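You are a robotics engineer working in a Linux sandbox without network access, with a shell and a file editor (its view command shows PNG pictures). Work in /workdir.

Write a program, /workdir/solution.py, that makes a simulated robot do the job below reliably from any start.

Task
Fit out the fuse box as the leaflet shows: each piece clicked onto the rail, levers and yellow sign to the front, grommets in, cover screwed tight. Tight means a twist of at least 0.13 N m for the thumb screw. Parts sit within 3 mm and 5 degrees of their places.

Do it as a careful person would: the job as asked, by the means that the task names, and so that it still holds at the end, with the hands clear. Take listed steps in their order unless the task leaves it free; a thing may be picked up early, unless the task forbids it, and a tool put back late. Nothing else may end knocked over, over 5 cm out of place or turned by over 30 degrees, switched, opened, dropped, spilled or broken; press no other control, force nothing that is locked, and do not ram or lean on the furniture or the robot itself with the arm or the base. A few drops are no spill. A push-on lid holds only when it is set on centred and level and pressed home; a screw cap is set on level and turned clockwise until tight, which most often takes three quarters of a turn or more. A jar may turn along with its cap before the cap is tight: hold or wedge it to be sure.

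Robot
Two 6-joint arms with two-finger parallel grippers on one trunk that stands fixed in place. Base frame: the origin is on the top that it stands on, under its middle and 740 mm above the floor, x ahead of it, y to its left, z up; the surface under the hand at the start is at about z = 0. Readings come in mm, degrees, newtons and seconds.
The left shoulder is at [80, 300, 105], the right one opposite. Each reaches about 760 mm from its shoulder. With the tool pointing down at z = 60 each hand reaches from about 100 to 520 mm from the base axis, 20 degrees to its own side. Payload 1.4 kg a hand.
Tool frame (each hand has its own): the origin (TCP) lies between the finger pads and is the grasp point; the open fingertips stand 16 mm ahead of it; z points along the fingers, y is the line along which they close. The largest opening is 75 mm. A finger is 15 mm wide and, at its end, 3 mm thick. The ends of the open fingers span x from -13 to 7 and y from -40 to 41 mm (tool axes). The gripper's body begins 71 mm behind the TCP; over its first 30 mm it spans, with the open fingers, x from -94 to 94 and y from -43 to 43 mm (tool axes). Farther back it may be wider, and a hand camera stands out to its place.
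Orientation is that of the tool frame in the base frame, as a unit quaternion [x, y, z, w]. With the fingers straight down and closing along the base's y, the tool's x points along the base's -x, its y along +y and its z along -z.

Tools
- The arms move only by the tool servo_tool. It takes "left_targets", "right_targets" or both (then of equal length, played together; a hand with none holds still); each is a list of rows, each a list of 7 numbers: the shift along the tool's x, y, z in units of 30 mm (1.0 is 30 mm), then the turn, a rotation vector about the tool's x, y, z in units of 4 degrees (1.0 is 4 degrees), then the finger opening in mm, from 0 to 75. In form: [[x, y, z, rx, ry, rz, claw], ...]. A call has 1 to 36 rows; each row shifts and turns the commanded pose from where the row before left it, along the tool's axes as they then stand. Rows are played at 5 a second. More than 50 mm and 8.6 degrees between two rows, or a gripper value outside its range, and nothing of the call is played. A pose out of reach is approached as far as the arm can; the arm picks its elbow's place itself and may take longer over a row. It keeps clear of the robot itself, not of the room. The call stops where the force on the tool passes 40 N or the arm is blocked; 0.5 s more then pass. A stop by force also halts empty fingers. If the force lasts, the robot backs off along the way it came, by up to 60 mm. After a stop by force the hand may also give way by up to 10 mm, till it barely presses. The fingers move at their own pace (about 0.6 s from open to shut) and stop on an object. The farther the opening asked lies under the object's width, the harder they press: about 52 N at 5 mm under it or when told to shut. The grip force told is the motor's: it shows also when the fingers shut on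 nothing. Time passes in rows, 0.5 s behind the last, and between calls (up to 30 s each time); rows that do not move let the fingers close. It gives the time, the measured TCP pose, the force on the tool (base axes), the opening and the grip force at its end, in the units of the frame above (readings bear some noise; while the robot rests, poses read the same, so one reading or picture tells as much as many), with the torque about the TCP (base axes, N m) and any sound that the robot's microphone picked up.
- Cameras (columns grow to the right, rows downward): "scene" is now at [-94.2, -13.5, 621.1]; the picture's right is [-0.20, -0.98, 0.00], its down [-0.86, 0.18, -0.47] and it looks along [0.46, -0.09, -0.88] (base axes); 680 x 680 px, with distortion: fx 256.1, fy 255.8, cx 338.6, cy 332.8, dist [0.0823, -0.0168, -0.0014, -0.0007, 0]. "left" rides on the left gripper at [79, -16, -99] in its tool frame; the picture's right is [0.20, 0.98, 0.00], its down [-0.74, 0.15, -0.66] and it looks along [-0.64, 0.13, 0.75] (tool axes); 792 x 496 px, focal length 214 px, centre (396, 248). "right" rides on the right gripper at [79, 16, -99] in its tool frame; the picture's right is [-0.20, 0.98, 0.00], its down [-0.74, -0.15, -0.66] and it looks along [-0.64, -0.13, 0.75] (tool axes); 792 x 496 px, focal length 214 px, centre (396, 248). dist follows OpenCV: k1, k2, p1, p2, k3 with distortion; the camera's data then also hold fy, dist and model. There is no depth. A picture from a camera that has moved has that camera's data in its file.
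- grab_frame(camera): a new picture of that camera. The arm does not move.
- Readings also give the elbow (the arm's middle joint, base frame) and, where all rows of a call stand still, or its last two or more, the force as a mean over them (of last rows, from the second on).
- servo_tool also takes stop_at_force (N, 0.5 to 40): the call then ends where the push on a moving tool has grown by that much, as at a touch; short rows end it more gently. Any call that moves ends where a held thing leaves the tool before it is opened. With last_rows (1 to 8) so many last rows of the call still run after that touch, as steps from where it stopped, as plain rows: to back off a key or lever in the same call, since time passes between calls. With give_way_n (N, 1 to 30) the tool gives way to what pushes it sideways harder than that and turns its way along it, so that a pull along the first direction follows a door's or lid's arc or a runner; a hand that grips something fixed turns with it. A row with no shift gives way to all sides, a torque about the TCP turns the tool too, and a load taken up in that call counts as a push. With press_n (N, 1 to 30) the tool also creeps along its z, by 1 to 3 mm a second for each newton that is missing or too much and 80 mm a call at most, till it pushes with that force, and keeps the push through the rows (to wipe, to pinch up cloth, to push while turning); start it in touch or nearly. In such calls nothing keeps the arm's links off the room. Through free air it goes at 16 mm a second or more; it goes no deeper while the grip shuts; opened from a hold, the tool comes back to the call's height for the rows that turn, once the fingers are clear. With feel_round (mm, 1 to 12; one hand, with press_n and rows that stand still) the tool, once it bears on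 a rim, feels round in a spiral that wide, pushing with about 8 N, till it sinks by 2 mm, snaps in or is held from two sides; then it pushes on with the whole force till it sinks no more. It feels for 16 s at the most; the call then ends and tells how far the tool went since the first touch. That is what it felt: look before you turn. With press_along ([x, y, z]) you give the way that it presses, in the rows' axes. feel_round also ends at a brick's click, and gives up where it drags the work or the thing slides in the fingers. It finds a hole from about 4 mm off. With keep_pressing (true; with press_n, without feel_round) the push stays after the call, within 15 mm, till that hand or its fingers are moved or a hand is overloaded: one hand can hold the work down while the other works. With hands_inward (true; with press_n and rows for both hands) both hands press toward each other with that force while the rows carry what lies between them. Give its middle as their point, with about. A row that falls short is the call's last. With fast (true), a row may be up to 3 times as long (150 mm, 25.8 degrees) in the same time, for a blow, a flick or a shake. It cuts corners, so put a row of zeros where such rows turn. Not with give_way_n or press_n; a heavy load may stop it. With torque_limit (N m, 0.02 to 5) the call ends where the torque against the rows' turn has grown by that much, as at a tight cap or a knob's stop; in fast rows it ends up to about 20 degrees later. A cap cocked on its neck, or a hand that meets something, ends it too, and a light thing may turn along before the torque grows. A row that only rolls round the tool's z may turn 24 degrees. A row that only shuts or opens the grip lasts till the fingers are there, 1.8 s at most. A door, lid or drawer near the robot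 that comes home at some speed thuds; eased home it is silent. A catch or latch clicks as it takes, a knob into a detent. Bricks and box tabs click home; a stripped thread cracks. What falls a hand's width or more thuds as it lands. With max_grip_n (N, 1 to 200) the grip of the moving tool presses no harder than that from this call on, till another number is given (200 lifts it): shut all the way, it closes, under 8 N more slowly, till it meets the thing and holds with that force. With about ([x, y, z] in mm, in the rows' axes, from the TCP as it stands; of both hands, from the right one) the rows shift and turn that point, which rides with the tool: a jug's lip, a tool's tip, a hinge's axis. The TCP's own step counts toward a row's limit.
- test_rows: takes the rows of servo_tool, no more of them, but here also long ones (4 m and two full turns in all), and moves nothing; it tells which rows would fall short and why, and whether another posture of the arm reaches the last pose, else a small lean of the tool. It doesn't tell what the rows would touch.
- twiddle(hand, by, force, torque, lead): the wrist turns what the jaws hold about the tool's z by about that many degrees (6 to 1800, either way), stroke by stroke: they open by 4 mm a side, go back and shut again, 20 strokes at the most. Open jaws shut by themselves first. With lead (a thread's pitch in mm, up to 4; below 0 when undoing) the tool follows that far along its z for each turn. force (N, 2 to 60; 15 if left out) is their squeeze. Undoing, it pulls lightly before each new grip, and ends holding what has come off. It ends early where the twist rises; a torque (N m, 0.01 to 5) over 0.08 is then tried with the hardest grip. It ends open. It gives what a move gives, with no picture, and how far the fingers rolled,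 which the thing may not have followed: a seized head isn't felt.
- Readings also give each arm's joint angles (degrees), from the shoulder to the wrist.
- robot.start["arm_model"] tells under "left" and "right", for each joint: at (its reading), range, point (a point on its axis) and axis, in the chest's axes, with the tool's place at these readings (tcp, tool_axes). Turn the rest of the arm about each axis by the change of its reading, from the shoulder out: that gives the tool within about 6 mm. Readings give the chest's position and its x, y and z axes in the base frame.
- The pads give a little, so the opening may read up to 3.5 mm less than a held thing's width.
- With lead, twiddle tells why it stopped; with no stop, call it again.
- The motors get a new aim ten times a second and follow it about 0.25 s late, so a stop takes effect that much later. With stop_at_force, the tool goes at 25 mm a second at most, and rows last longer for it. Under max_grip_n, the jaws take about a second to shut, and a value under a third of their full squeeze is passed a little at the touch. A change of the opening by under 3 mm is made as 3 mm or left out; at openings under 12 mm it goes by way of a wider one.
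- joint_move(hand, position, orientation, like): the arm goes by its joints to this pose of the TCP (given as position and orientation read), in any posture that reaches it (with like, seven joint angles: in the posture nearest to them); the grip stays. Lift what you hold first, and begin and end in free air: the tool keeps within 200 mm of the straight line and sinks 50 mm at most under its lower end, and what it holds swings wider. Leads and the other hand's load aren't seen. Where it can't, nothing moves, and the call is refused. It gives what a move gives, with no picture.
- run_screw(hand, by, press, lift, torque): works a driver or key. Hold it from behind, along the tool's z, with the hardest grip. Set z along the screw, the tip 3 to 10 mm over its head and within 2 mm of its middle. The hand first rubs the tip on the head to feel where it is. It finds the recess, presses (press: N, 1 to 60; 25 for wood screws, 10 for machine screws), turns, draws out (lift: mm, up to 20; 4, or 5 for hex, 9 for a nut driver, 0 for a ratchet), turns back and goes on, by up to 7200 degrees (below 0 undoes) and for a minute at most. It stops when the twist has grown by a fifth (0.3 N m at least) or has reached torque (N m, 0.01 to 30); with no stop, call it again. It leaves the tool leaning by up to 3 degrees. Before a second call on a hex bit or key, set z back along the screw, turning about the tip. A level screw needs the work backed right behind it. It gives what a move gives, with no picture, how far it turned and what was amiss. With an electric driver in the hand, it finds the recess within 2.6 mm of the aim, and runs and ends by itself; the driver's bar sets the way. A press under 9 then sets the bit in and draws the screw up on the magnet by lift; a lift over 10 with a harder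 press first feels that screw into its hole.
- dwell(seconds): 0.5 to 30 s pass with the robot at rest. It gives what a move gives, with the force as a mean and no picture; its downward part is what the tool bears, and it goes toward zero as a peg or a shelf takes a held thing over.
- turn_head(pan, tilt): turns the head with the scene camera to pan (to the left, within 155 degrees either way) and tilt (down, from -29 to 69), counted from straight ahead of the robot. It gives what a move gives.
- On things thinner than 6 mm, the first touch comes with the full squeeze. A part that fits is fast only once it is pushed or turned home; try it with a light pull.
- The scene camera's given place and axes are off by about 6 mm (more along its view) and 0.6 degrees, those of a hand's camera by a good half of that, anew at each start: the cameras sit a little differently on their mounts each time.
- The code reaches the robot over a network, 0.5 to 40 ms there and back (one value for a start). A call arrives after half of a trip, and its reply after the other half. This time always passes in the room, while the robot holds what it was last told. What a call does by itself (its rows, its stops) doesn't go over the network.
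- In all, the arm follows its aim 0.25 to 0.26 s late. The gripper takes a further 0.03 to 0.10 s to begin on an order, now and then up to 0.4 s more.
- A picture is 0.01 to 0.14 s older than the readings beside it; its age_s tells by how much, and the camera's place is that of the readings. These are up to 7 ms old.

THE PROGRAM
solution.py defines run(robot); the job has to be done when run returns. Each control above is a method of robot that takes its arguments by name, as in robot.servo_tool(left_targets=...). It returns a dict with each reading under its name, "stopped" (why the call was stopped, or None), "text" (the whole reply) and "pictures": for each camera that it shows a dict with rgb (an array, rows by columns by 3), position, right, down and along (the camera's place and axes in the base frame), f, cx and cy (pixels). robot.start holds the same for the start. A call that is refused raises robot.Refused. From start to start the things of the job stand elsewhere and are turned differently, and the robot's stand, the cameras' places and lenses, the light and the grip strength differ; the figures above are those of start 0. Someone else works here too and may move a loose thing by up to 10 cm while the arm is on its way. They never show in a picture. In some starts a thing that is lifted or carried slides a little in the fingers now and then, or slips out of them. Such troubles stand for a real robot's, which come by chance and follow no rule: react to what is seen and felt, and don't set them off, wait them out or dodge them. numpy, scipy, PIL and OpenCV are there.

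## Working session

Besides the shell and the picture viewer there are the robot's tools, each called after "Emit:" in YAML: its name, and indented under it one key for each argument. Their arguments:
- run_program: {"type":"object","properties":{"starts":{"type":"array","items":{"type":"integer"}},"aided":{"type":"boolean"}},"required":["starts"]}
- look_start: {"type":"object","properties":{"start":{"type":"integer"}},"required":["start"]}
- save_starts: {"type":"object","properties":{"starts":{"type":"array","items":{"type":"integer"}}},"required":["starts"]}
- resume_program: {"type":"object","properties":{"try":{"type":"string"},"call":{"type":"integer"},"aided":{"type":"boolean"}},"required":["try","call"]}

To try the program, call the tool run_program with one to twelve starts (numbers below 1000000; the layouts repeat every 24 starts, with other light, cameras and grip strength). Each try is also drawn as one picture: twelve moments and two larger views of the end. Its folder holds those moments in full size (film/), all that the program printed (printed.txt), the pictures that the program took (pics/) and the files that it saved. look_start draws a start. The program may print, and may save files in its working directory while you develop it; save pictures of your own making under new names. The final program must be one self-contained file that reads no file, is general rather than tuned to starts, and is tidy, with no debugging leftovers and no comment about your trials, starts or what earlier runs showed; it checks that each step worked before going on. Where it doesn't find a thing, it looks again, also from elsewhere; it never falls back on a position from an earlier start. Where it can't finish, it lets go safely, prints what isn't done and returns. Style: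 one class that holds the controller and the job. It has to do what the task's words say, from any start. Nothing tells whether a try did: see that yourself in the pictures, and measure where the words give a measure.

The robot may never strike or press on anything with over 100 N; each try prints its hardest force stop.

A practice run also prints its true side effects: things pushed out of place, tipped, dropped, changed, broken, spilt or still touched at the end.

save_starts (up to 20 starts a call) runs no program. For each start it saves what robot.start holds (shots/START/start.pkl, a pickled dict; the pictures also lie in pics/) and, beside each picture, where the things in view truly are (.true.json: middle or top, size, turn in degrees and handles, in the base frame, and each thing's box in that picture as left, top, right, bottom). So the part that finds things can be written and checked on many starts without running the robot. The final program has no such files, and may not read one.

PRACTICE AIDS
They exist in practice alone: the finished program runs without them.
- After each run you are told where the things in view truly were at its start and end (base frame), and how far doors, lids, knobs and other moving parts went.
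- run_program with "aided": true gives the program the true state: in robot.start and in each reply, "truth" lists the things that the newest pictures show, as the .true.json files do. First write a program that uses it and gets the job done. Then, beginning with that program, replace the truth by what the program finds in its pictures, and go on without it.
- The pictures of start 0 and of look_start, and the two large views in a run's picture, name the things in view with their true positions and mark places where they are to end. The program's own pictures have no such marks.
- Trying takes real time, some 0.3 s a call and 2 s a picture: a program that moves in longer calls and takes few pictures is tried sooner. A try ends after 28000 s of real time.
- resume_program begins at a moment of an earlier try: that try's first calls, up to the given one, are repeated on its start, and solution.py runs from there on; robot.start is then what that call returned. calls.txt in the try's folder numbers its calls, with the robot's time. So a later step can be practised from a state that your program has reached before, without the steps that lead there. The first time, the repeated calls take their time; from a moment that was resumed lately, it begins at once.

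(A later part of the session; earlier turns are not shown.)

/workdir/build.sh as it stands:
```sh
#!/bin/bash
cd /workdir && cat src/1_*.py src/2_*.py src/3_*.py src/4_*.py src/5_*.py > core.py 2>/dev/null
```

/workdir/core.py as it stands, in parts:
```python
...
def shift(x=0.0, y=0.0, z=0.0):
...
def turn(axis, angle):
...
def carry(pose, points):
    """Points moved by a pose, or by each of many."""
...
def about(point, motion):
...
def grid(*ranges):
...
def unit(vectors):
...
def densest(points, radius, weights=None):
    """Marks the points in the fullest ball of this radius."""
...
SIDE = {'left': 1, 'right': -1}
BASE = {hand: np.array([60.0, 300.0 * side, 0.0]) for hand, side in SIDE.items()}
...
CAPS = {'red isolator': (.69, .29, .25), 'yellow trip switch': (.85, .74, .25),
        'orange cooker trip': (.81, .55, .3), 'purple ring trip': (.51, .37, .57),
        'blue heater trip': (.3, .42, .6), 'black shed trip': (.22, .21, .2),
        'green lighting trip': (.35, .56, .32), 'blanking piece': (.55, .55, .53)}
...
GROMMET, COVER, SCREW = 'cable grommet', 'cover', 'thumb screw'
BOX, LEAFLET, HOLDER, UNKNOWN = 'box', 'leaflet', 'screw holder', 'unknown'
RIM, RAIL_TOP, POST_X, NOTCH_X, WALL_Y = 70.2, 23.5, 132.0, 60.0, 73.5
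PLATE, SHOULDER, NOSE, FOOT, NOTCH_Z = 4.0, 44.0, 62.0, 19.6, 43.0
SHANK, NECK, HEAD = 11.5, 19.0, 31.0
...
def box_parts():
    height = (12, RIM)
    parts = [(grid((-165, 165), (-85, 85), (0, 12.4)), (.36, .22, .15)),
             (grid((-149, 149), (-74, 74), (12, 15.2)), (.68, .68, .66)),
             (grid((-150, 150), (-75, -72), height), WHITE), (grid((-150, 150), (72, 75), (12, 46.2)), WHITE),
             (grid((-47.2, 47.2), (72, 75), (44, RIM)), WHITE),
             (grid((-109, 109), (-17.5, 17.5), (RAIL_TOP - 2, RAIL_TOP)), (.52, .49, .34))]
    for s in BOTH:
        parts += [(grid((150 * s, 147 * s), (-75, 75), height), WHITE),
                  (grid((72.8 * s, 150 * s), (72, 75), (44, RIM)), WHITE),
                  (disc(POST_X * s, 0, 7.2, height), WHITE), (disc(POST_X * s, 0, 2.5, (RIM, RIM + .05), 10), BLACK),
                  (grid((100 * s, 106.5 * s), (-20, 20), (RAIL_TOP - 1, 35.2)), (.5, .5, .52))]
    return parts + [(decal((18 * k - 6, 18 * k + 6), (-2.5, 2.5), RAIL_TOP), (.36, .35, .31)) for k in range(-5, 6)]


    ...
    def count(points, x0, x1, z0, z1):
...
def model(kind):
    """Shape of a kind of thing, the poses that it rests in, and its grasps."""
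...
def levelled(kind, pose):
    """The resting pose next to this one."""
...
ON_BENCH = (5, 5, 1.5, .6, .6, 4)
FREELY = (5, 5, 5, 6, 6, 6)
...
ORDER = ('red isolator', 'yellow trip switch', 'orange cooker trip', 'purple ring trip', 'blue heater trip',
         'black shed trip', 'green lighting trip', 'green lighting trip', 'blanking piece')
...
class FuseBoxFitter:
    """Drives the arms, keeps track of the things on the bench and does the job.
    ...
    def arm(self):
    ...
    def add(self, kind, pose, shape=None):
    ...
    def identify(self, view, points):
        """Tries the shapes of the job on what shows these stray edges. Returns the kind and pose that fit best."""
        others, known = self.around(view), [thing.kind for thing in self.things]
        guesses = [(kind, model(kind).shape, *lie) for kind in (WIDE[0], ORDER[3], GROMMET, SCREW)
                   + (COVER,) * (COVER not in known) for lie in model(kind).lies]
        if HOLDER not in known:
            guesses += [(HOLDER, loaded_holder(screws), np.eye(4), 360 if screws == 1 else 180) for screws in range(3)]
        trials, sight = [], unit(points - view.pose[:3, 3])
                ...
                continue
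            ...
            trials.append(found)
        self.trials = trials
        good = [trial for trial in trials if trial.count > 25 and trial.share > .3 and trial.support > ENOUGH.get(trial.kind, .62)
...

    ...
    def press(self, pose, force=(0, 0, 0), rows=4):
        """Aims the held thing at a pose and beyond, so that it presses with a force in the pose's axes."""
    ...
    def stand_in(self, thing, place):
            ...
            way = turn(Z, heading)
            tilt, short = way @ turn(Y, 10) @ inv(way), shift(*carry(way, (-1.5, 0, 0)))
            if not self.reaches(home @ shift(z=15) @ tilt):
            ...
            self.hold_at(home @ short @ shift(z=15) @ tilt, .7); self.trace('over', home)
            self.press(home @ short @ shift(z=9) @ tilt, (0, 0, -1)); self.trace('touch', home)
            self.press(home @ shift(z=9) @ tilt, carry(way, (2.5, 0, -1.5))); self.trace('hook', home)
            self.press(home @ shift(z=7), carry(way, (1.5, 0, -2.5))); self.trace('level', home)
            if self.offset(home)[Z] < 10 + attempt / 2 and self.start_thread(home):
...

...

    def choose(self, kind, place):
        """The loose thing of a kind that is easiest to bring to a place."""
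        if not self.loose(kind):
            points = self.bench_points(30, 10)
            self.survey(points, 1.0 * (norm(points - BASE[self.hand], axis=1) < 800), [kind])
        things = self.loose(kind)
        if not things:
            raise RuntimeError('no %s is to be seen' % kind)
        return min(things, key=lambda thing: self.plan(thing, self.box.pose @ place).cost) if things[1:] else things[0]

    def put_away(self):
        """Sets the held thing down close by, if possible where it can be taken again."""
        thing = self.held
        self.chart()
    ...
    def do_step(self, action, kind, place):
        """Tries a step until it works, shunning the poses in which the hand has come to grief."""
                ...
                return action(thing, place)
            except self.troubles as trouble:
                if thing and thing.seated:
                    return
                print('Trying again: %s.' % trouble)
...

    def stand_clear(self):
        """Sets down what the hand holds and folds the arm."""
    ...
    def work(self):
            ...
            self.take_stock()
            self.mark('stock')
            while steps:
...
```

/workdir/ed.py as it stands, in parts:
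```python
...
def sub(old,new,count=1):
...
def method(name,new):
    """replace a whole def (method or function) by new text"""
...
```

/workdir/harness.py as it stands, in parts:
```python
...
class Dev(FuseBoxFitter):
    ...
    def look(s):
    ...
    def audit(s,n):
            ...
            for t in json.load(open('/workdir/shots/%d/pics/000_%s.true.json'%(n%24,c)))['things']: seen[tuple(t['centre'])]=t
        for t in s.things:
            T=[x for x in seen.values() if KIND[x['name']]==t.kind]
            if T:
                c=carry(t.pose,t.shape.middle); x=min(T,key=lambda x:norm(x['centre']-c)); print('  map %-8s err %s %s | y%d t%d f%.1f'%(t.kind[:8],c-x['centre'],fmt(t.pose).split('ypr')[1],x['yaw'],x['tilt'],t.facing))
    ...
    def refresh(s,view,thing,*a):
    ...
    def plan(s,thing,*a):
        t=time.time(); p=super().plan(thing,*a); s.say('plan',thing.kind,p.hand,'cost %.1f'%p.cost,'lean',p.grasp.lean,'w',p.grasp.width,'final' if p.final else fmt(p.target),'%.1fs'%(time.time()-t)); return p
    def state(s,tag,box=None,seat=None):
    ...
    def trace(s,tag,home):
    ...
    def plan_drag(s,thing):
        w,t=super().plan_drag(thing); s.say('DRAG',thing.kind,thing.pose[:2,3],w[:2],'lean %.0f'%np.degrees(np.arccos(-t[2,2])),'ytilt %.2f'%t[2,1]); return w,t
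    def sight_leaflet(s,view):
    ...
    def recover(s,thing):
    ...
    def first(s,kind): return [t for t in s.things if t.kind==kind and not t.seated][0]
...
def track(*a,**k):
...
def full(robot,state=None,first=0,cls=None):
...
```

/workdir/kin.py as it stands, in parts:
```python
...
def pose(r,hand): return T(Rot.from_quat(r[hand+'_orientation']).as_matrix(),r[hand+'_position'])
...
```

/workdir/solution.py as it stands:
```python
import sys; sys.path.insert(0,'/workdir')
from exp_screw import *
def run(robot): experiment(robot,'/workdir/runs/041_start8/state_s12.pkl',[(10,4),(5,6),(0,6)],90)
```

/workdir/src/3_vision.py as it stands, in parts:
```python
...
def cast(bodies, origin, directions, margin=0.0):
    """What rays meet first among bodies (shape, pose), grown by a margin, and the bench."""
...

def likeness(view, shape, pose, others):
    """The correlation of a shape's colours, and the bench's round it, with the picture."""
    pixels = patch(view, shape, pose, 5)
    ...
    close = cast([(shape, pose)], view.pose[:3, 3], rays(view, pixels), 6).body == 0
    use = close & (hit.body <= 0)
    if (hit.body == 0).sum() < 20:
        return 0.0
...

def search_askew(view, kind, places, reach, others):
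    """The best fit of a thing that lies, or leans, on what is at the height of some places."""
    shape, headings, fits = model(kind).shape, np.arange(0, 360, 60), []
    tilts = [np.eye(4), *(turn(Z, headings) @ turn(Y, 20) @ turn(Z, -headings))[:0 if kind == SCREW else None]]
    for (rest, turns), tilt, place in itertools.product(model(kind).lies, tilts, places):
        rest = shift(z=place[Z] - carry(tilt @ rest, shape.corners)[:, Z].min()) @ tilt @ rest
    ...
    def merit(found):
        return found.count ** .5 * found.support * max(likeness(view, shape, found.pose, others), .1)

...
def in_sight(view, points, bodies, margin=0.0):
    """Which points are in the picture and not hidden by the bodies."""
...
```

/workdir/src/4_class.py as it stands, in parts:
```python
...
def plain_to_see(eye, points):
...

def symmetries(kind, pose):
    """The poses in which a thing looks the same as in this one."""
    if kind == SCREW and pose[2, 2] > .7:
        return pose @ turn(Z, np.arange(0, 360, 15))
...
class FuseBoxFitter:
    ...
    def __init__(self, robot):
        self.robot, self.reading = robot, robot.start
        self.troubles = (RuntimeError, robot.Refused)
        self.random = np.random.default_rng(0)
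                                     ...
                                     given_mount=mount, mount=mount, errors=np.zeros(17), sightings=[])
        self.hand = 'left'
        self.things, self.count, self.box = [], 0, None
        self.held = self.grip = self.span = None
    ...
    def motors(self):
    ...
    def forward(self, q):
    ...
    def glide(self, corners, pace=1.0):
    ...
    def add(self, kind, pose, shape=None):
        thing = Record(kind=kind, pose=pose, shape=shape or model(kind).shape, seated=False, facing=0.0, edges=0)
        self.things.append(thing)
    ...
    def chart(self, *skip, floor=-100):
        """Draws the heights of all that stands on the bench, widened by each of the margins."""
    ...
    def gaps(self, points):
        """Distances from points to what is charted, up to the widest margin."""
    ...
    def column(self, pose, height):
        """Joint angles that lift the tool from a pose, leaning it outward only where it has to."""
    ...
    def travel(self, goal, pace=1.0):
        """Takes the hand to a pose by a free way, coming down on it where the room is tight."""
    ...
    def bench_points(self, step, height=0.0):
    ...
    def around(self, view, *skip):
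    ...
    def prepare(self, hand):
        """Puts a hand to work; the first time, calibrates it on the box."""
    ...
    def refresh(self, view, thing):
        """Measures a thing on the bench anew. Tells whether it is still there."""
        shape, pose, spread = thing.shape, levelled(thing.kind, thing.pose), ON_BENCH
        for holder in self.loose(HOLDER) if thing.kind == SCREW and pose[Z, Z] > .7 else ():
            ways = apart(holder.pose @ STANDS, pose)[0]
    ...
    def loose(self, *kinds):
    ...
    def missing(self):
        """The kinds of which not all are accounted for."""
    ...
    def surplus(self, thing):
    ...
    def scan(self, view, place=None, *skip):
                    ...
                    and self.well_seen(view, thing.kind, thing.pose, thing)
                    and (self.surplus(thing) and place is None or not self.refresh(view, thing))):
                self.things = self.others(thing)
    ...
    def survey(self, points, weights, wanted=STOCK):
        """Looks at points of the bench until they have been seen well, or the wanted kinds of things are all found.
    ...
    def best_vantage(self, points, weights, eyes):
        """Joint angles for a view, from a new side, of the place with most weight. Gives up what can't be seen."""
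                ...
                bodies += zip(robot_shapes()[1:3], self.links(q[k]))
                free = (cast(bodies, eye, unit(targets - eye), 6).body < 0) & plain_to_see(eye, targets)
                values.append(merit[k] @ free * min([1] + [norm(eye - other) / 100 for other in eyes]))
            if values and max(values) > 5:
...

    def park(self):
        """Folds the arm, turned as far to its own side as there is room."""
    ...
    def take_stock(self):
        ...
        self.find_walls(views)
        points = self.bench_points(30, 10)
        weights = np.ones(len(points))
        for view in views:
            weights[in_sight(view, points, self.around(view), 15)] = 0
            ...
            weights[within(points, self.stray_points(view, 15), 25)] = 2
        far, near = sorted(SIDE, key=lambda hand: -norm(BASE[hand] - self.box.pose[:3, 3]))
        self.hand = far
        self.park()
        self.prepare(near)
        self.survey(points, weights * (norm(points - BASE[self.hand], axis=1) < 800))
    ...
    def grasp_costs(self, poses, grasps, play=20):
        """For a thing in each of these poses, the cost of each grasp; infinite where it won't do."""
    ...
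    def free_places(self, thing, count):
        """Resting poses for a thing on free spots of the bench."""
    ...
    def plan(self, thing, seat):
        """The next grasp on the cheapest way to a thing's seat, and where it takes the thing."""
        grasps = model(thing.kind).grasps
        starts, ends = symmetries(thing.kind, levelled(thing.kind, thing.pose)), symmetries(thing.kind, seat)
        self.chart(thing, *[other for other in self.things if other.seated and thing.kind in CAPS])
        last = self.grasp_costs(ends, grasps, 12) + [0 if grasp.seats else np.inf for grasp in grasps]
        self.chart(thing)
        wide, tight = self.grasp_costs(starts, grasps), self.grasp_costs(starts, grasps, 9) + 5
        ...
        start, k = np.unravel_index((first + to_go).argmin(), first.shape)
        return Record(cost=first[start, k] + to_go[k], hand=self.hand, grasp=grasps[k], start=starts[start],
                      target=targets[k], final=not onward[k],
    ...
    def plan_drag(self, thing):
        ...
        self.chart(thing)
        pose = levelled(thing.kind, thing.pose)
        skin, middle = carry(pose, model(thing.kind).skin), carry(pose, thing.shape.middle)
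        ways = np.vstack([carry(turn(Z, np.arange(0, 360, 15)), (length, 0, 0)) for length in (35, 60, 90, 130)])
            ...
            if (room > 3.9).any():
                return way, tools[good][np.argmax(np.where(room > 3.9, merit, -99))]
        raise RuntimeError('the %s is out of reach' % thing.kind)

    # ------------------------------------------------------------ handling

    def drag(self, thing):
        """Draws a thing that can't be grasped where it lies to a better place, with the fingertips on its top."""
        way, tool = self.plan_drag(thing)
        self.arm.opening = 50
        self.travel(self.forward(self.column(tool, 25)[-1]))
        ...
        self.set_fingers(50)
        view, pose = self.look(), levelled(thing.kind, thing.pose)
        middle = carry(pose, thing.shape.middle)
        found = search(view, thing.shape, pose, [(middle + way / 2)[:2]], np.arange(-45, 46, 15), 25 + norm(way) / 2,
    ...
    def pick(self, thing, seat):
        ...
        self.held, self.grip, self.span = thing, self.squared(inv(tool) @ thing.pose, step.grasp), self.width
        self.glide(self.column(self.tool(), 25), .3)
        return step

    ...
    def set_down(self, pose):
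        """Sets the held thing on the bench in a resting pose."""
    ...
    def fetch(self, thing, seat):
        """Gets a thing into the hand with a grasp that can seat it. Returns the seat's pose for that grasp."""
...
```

View /workdir/v/a.png

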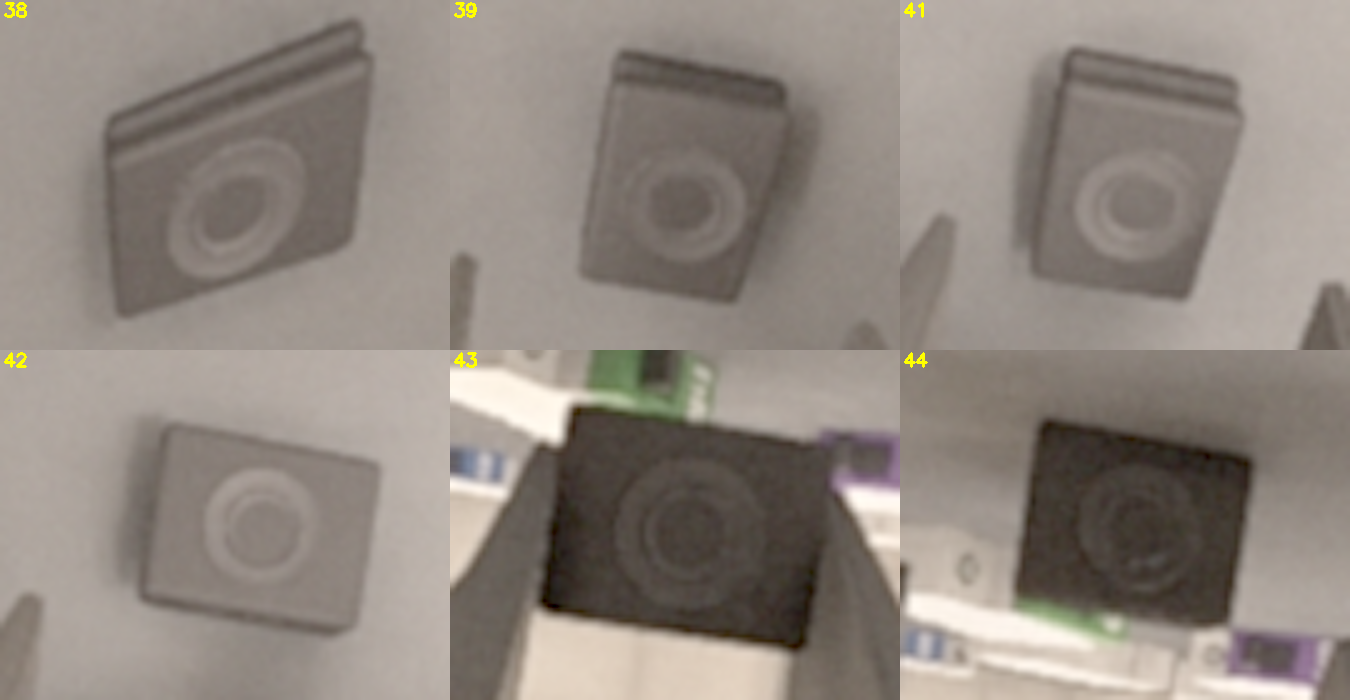

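```bash
cd /workdir; cat ed.py; cat > /tmp/e.py <<'E'
import sys; sys.path.insert(0,'/workdir')
from ed import *
sub('''def symmetries(kind, pose):
    """The poses in which a thing looks the same as in this one."""
    if kind == SCREW and pose[2, 2] > .7:''','''def resting(thing):
    return thing.pose if thing.askew else levelled(thing.kind, thing.pose)


def symmetries(kind, pose):
    """The poses in which a thing looks the same as in this one."""
    if kind == SCREW and abs(pose[Z, Z]) > .7:''')
sub("self.troubles = (RuntimeError, robot.Refused)","self.troubles = (RuntimeError, ValueError, robot.Refused)")
sub("        self.hand = 'left'\n","        self.hand = self.fitter = 'left'\n")
sub("seated=False, facing=0.0, edges=0)","seated=False, askew=False,\n                       facing=0.0, edges=0)")
sub('''        shape, pose, spread = thing.shape, levelled(thing.kind, thing.pose), ON_BENCH
''','''        shape, pose = thing.shape, resting(thing)
        spread = FREELY if thing.askew and thing.kind != SCREW else ON_BENCH
''')
sub('''                    and (self.surplus(thing) and place is None or not self.refresh(view, thing))):''',
'''                    and (place is None or thing.kind != HOLDER)
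                    and (place is None and self.surplus(thing) or not self.refresh(view, thing))):''')
sub('''                free = (cast(bodies, eye, unit(targets - eye), 6).body < 0) & plain_to_see(eye, targets)
''','''                free = cast(bodies, eye, unit(targets - eye), 6).depth > norm(targets - eye, axis=1)
                free &= plain_to_see(eye, targets)
''')
sub('''    def park(self):''','''    def hiding_places(self):
        """Groups of points where a thing may lie that is not flat on the bench: by a puzzle, on the cover, in the box."""
        groups, puzzles = [], np.array([thing.shape.middle * (1, 1, 0) for thing in self.loose(UNKNOWN)])
        while len(puzzles):
            near = densest(puzzles, 70)
            groups.append(puzzles[near].mean(0, keepdims=True))
            puzzles = puzzles[~near]
        floors = [thing.pose @ shift(z=PLATE) for thing in self.things if thing.kind == COVER]
        if not any(thing.kind == COVER and thing.seated for thing in self.things):
            floors.append(self.box.pose @ shift(z=FLOOR))
        return groups + [carry(floor, grid((-110, -37, 37, 110), (-38, 38), (0,))) for floor in floors]

    def agreement(self, views, kind, pose):
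        """How well the second best of some views bears out a thing in a pose."""
        shape, merits = model(kind).shape, [0, 0]
        for view in views:
            others = self.around(view)
            if in_sight(view, carry(pose, shape.corners), others).mean() > .4:
                found = track(view, shape, pose, others, (3, 3, 2, 2, 2, 2))
                merits.append(found.support * likeness(view, shape, found.pose, others, True))
        self.trace('agreement %s %s' % (carry(pose, shape.middle).round(), np.round(merits[2:], 2).tolist()), None)
        return sorted(merits)[-2]

    def hunt(self, kind):
        """Looks from several sides for a thing that lies on or leans against another."""
        for places in self.hiding_places():
            views = []
            for _ in range(3 * (kind in self.missing())):
                goal = self.best_vantage(places + (0, 0, 10), np.full(len(places), 3.0), [view.pose[:3, 3] for view in views])
                if goal is not None:
                    self.travel(self.forward(goal))
                    views.append(self.look())
            poses = [search_askew(view, kind, place, 45, self.around(view)).pose for view in views[:2] for place in places]
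            merits = [self.agreement(views, kind, pose) for pose in poses]
            if max(merits, default=0) > .3:
                thing = self.add(kind, poses[np.argmax(merits)])
                thing.askew = True
                self.things = self.others(*[other for other in self.loose(UNKNOWN)
                                            if norm(other.shape.middle - thing.pose[:3, 3]) < 90])

    def search_for(self, kind):
        if kind in self.missing():
            points = self.bench_points(30, 10)
            self.survey(points, 1.0 * (norm(points - BASE[self.hand], axis=1) < 800), [kind])
            self.hunt(kind)

    @contextlib.contextmanager
    def other_hand(self):
        """Lets the other arm work for a while, with this one folded."""
        self.park()
        try:
            self.prepare(next(hand for hand in SIDE if hand != self.fitter))
            yield
        finally:
            self.stand_clear()
            self.hand = self.fitter

    def park(self):''')
sub('''        far, near = sorted(SIDE, key=lambda hand: -norm(BASE[hand] - self.box.pose[:3, 3]))
        self.hand = far
        self.park()
        self.prepare(near)''','''        self.fitter, self.hand = sorted(SIDE, key=lambda hand: norm(BASE[hand] - self.box.pose[:3, 3]))
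        self.park()
        self.prepare(self.fitter)''')
sub('''        """The next grasp on the cheapest way to a thing's seat, and where it takes the thing."""
        grasps = model(thing.kind).grasps
        starts, ends = symmetries(thing.kind, levelled(thing.kind, thing.pose)), symmetries(thing.kind, seat)
        self.chart(thing, *[other for other in self.things if other.seated and thing.kind in CAPS])
        last = self.grasp_costs(ends, grasps, 12) + [0 if grasp.seats else np.inf for grasp in grasps]
''','''        """The next grasp on the cheapest way to a thing's seat, or to one of many places, and where it takes the thing."""
        grasps, starts = model(thing.kind).grasps, symmetries(thing.kind, resting(thing))
        self.chart(thing, *[other for other in self.things if other.seated and thing.kind in CAPS])
        if seat.ndim == 2:
            ends = symmetries(thing.kind, seat)
            last = self.grasp_costs(ends, grasps, 12) + [0 if grasp.seats else np.inf for grasp in grasps]
        else:
            ends, last = seat, self.grasp_costs(seat, grasps)
''')
sub("return Record(cost=first[start, k] + to_go[k], hand=self.hand, grasp","return Record(cost=first[start, k] + to_go[k], grasp")
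sub('''        pose = levelled(thing.kind, thing.pose)
        skin, middle''','''        pose = resting(thing)
        skin, middle''')
sub('''                return way, tools[good][np.argmax(np.where(room > 3.9, merit, -99))]
        raise RuntimeError('the %s is out of reach' % thing.kind)
''','''                return way, tools[good][np.argmax(np.where(room > 3.9, merit, -99))]
        return None, None
''')
sub('''    def drag(self, thing):
        """Draws a thing that can't be grasped where it lies to a better place, with the fingertips on its top."""
        way, tool = self.plan_drag(thing)
''','''    def pass_on(self, kind, thing):
        pass

    def drag(self, thing):
        """Draws a thing that can't be grasped where it lies to a better place, with the fingertips on its top."""
        way, tool = self.plan_drag(thing)
        if way is None:
            if self.hand == self.fitter:
                self.pass_on(thing)
            raise RuntimeError('the %s was out of reach' % thing.kind)
''')
method('pass_on','''    def pass_on(self, thing):
        """Has the other arm set a thing down where this one can take it."""
        def shift_over(thing, places):
            self.set_down(self.box.pose @ self.fetch(thing, places))

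        places = self.free_places(thing, 1500)
        places = places[self.grasp_costs(places, model(thing.kind).grasps).min(1) < 6]
        with self.other_hand():
            self.do_step(shift_over, thing.kind, inv(self.box.pose) @ places)
''')
sub('''        view, pose = self.look(), levelled(thing.kind, thing.pose)
''','''        view, pose, thing.askew = self.look(), levelled(thing.kind, thing.pose), False
''')
sub('''        self.glide(self.column(self.tool(), 25), .3)
        return step''','''        thing.askew = False
        self.glide(self.column(self.tool(), 25), .3)
        return step''')
method('choose','''    def choose(self, kind, place):
        """The loose thing of a kind that is easiest to bring to a place."""
        self.search_for(kind)
        if kind in self.missing() and self.hand == self.fitter:
            with self.other_hand():
                self.search_for(kind)
        if not self.loose(kind):
            self.search_for(kind)
        things = self.loose(kind)
        if not things:
            raise LookupError('no %s is to be seen' % kind)
        return min(things, key=lambda thing: self.plan(thing, self.box.pose @ place).cost) if things[1:] else things[0]
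''')
sub('''            points = self.bench_points(30, 10)
            self.survey(points, 1.0 * (norm((points - thing.pose[:3, 3])[:, :2], axis=1) < 150), [thing.kind])
''','''            points, known = self.bench_points(30, 10), self.others()
            self.survey(points, 1.0 * (norm((points - thing.pose[:3, 3])[:, :2], axis=1) < 150), [thing.kind])
            for found in self.others(*known):
                if found.kind == thing.kind == GROMMET:
                    found.pose = tipped_over(thing.pose, found.pose)
''')
sub('''def symmetries(kind, pose):''','''def tipped_over(before, pose):
    """A grommet's top and bottom look alike. One that has tipped over lies with its top away from where it stood."""
    middle = model(GROMMET).shape.middle
    top = before[:3, Z] + unit(carry(pose, middle) - carry(before, middle)) * (.5, .5, 0)
    return pose if pose[:3, Z] @ top >= 0 else pose @ about(middle, turn(Y, 180))


def symmetries(kind, pose):''')
sub('''        except self.troubles as trouble:
            print('Stopped: %s.' % trouble)
            print('Not done: %s.' % ', '.join(kind or 'tightening a screw' for _, kind, _ in steps))''',
'''        except (LookupError, *self.troubles) as trouble:
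            print('Stopped: %s.' % trouble)
            print('Not done: %s.' % ', '.join(kind or action.__name__ for action, kind, _ in steps))''')
sub('''            tilt, short = way @ turn(Y, 10) @ inv(way)''','''            tilt, short = way @ turn(Y, 5 + .7 * attempt) @ inv(way)''')
sub('''self.press(home @ short @ shift(z=9) @ tilt, (0, 0, -1)); self''','''self.press(home @ short @ shift(z=9) @ tilt, (0, 0, -1), 8); self''')
sub('''carry(way, (2.5, 0, -1.5))); self''','''carry(way, (2, 0, -1.2)), 12); self''')
sub('''carry(way, (1.5, 0, -2.5))); self''','''carry(way, (1.5, 0, -2.5)), 8); self''')
sub("PLATE, SHOULDER, NOSE, FOOT, NOTCH_Z = 4.0, 44.0, 62.0, 19.6, 43.0","PLATE, SHOULDER, NOSE, FOOT, NOTCH_Z, FLOOR = 4.0, 44.0, 62.0, 19.6, 43.0, 15.2")
sub("(-74, 74), (12, 15.2))","(-74, 74), (12, FLOOR))")
sub('''def likeness(view, shape, pose, others):
    """The correlation of a shape's colours, and the bench's round it, with the picture."""''','''def likeness(view, shape, pose, others, among=False):
    """The correlation of a shape's colours and the bench's round it, or also those of the others, with the picture."""''')
sub("    use = close & (hit.body <= 0)\n","    use = close & ((hit.body <= 0) | among)\n")
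sub('''def search_askew(view, kind, places, reach, others):
    """The best fit of a thing that lies, or leans, on what is at the height of some places."""
    shape, headings, fits = model(kind).shape, np.arange(0, 360, 60), []
    tilts = [np.eye(4), *(turn(Z, headings) @ turn(Y, 20) @ turn(Z, -headings))[:0 if kind == SCREW else None]]
    for (rest, turns), tilt, place in itertools.product(model(kind).lies, tilts, places):''','''def search_askew(view, kind, place, reach, others):
    """The best fit of a thing that lies, or leans, on what is at the height of a place."""
    shape, headings, fits = model(kind).shape, np.arange(0, 360, 60), []
    tilts = [turn(Y, 90)] if kind == SCREW else turn(Z, headings) @ turn(Y, 20) @ turn(Z, -headings)
    for (rest, turns), tilt in itertools.product(model(kind).lies, [np.eye(4), *tilts]):''')
sub("max(likeness(view, shape, found.pose, others), .1)","max(likeness(view, shape, found.pose, others, True), .1)")
E
python /tmp/e.py && ./build.sh && sed -i "s/p.hand,'cost/s.hand,'cost/; s/w,t=super().plan_drag(thing); s.say/w,t=super().plan_drag(thing)\n        if w is not None: s.say/; s/'ytilt %.2f'%t\[2,1\]); return w,t/'ytilt %.2f'%t[2,1])\n        return w,t/" harness.py && python - <<'E'
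import re
h=open('/workdir/harness.py').read()
h=h.replace("""        for t in s.things:
            if t.kind!=UNKNOWN: t.shape=model(t.kind).shape
    def cheat""","""        s.fitter=s.__dict__.get('_fitter',min(SIDE,key=lambda h:norm(BASE[h]-s.box.pose[:3,3])))
        for t in s.things:
            t.askew=getattr(t,'askew',False)
            if t.kind!=UNKNOWN: t.shape=model(t.kind).shape
    def cheat""")
open('/workdir/harness.py','w').write(h)
E
python -c "import harness"; cat dev_solution.py; cp dev_solution.py solution.py
```

```text
import glob
def sub(old,new,count=1):
    hits=[f for f in sorted(glob.glob('/workdir/src/*.py')) if old in open(f).read()]
    assert len(hits)==1 and open(hits[0]).read().count(old)==count,(hits,old[:70])
    s=open(hits[0]).read(); open(hits[0],'w').write(s.replace(old,new))
def method(name,new):
    """replace a whole def (method or function) by new text"""
    import re
    for f in sorted(glob.glob('/workdir/src/*.py')):
        s=open(f).read(); m=re.search(r'^( *)def %s\(.*?\n(?:(?:\1 +.*)?\n)*'%name,s,re.M)
        if m:
            tail=len(m[0])-len(m[0].rstrip('\n'))
            open(f,'w').write(s[:m.start()]+(new.strip('\n')+'\n'*tail if new else '')+s[m.end():]); return
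    raise KeyError(name)
import sys; sys.path.insert(0,'/workdir')
from harness import *
def run(robot): full(robot)
```

```bash
cd /workdir; cat > solution.py <<'E'
import sys; sys.path.insert(0,'/workdir')
from harness import *
class T(Dev):
    def restore(s,path):
        super().restore(path); s.arm.exact=False; s.arm.aim=s.motors(); s.k=0; s.arm.opening=20
        t=min(s.loose(SCREW),key=lambda t:norm(t.pose[:2,3]-(220,-63))); t.pose=shift(282,495,70); s.recover(t)
def run(robot): full(robot,'/workdir/runs/041_start8/state_s12.pkl',13,T)
E
```

```text
(no output)
```

Emit:
resume_program:
  try: "041_start8"
  call: 734
  aided: true

```text
start 8: the program ran to its end; ended at 1928 s after 326 calls; force stops 0; side effects: none; picture: runs/051_start8/film.png
truly, at the start (base frame, mm): cable grommet middle [449.0, -86.0, 13.0], turned -139.0 degrees; cable grommet middle [288.0, -95.0, 13.0], turned -107.0 degrees; fuse box cover middle [347.0, 52.0, 10.0], turned -2.0 degrees; isolator middle [482.0, 694.0, 18.0], turned 90.0 degrees; trip switch middle [146.0, 873.0, 18.0], turned 99.0 degrees; cooker trip middle [85.0, 741.0, 9.0], turned -160.0 degrees; ring trip middle [143.0, 544.0, 9.0], turned 115.0 degrees; heater trip middle [476.0, 803.0, 9.0], turned 163.0 degrees; shed trip middle [287.0, 687.0, 9.0], turned -94.0 degrees; lighting trip middle [366.0, 584.0, 9.0], turned 84.0 degrees; lighting trip middle [302.0, 814.0, 9.0], turned -109.0 degrees; blanking piece middle [172.0, 651.0, 31.0], turned -72.0 degrees; thumb screw middle [220.0, -63.0, 19.0], turned -90.0 degrees; thumb screw middle [220.0, -117.0, 19.0], turned -90.0 degrees; leaflet middle [565.0, 381.0, 133.0], turned -89.0 degrees
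truly, at the end (base frame, mm): cable grommet middle [358.0, 290.0, 56.0], turned 90.0 degrees; cable grommet middle [359.0, 410.0, 56.0], turned 90.0 degrees; fuse box cover middle [285.0, 349.0, 80.0], turned -90.0 degrees; isolator middle [285.0, 269.0, 55.0], turned -90.0 degrees; trip switch middle [285.0, 305.0, 55.0], turned -90.0 degrees; cooker trip middle [285.0, 332.0, 55.0], turned -90.0 degrees; ring trip middle [285.0, 350.0, 55.0], turned -90.0 degrees; heater trip middle [285.0, 368.0, 55.0], turned -90.0 degrees; shed trip middle [285.0, 386.0, 55.0], turned -90.0 degrees; lighting trip middle [285.0, 422.0, 55.0], turned -90.0 degrees; lighting trip middle [285.0, 404.0, 55.0], turned -90.0 degrees; blanking piece middle [285.0, 440.0, 51.0], turned -90.0 degrees; thumb screw middle [285.0, 218.0, 79.0], turned -120.0 degrees; thumb screw middle [285.0, 482.0, 79.0], turned 14.0 degrees; leaflet middle [565.0, 381.0, 133.0], turned -89.0 degrees
The fuse box is fitted out. | 1042 t1928 END cpu 78
```

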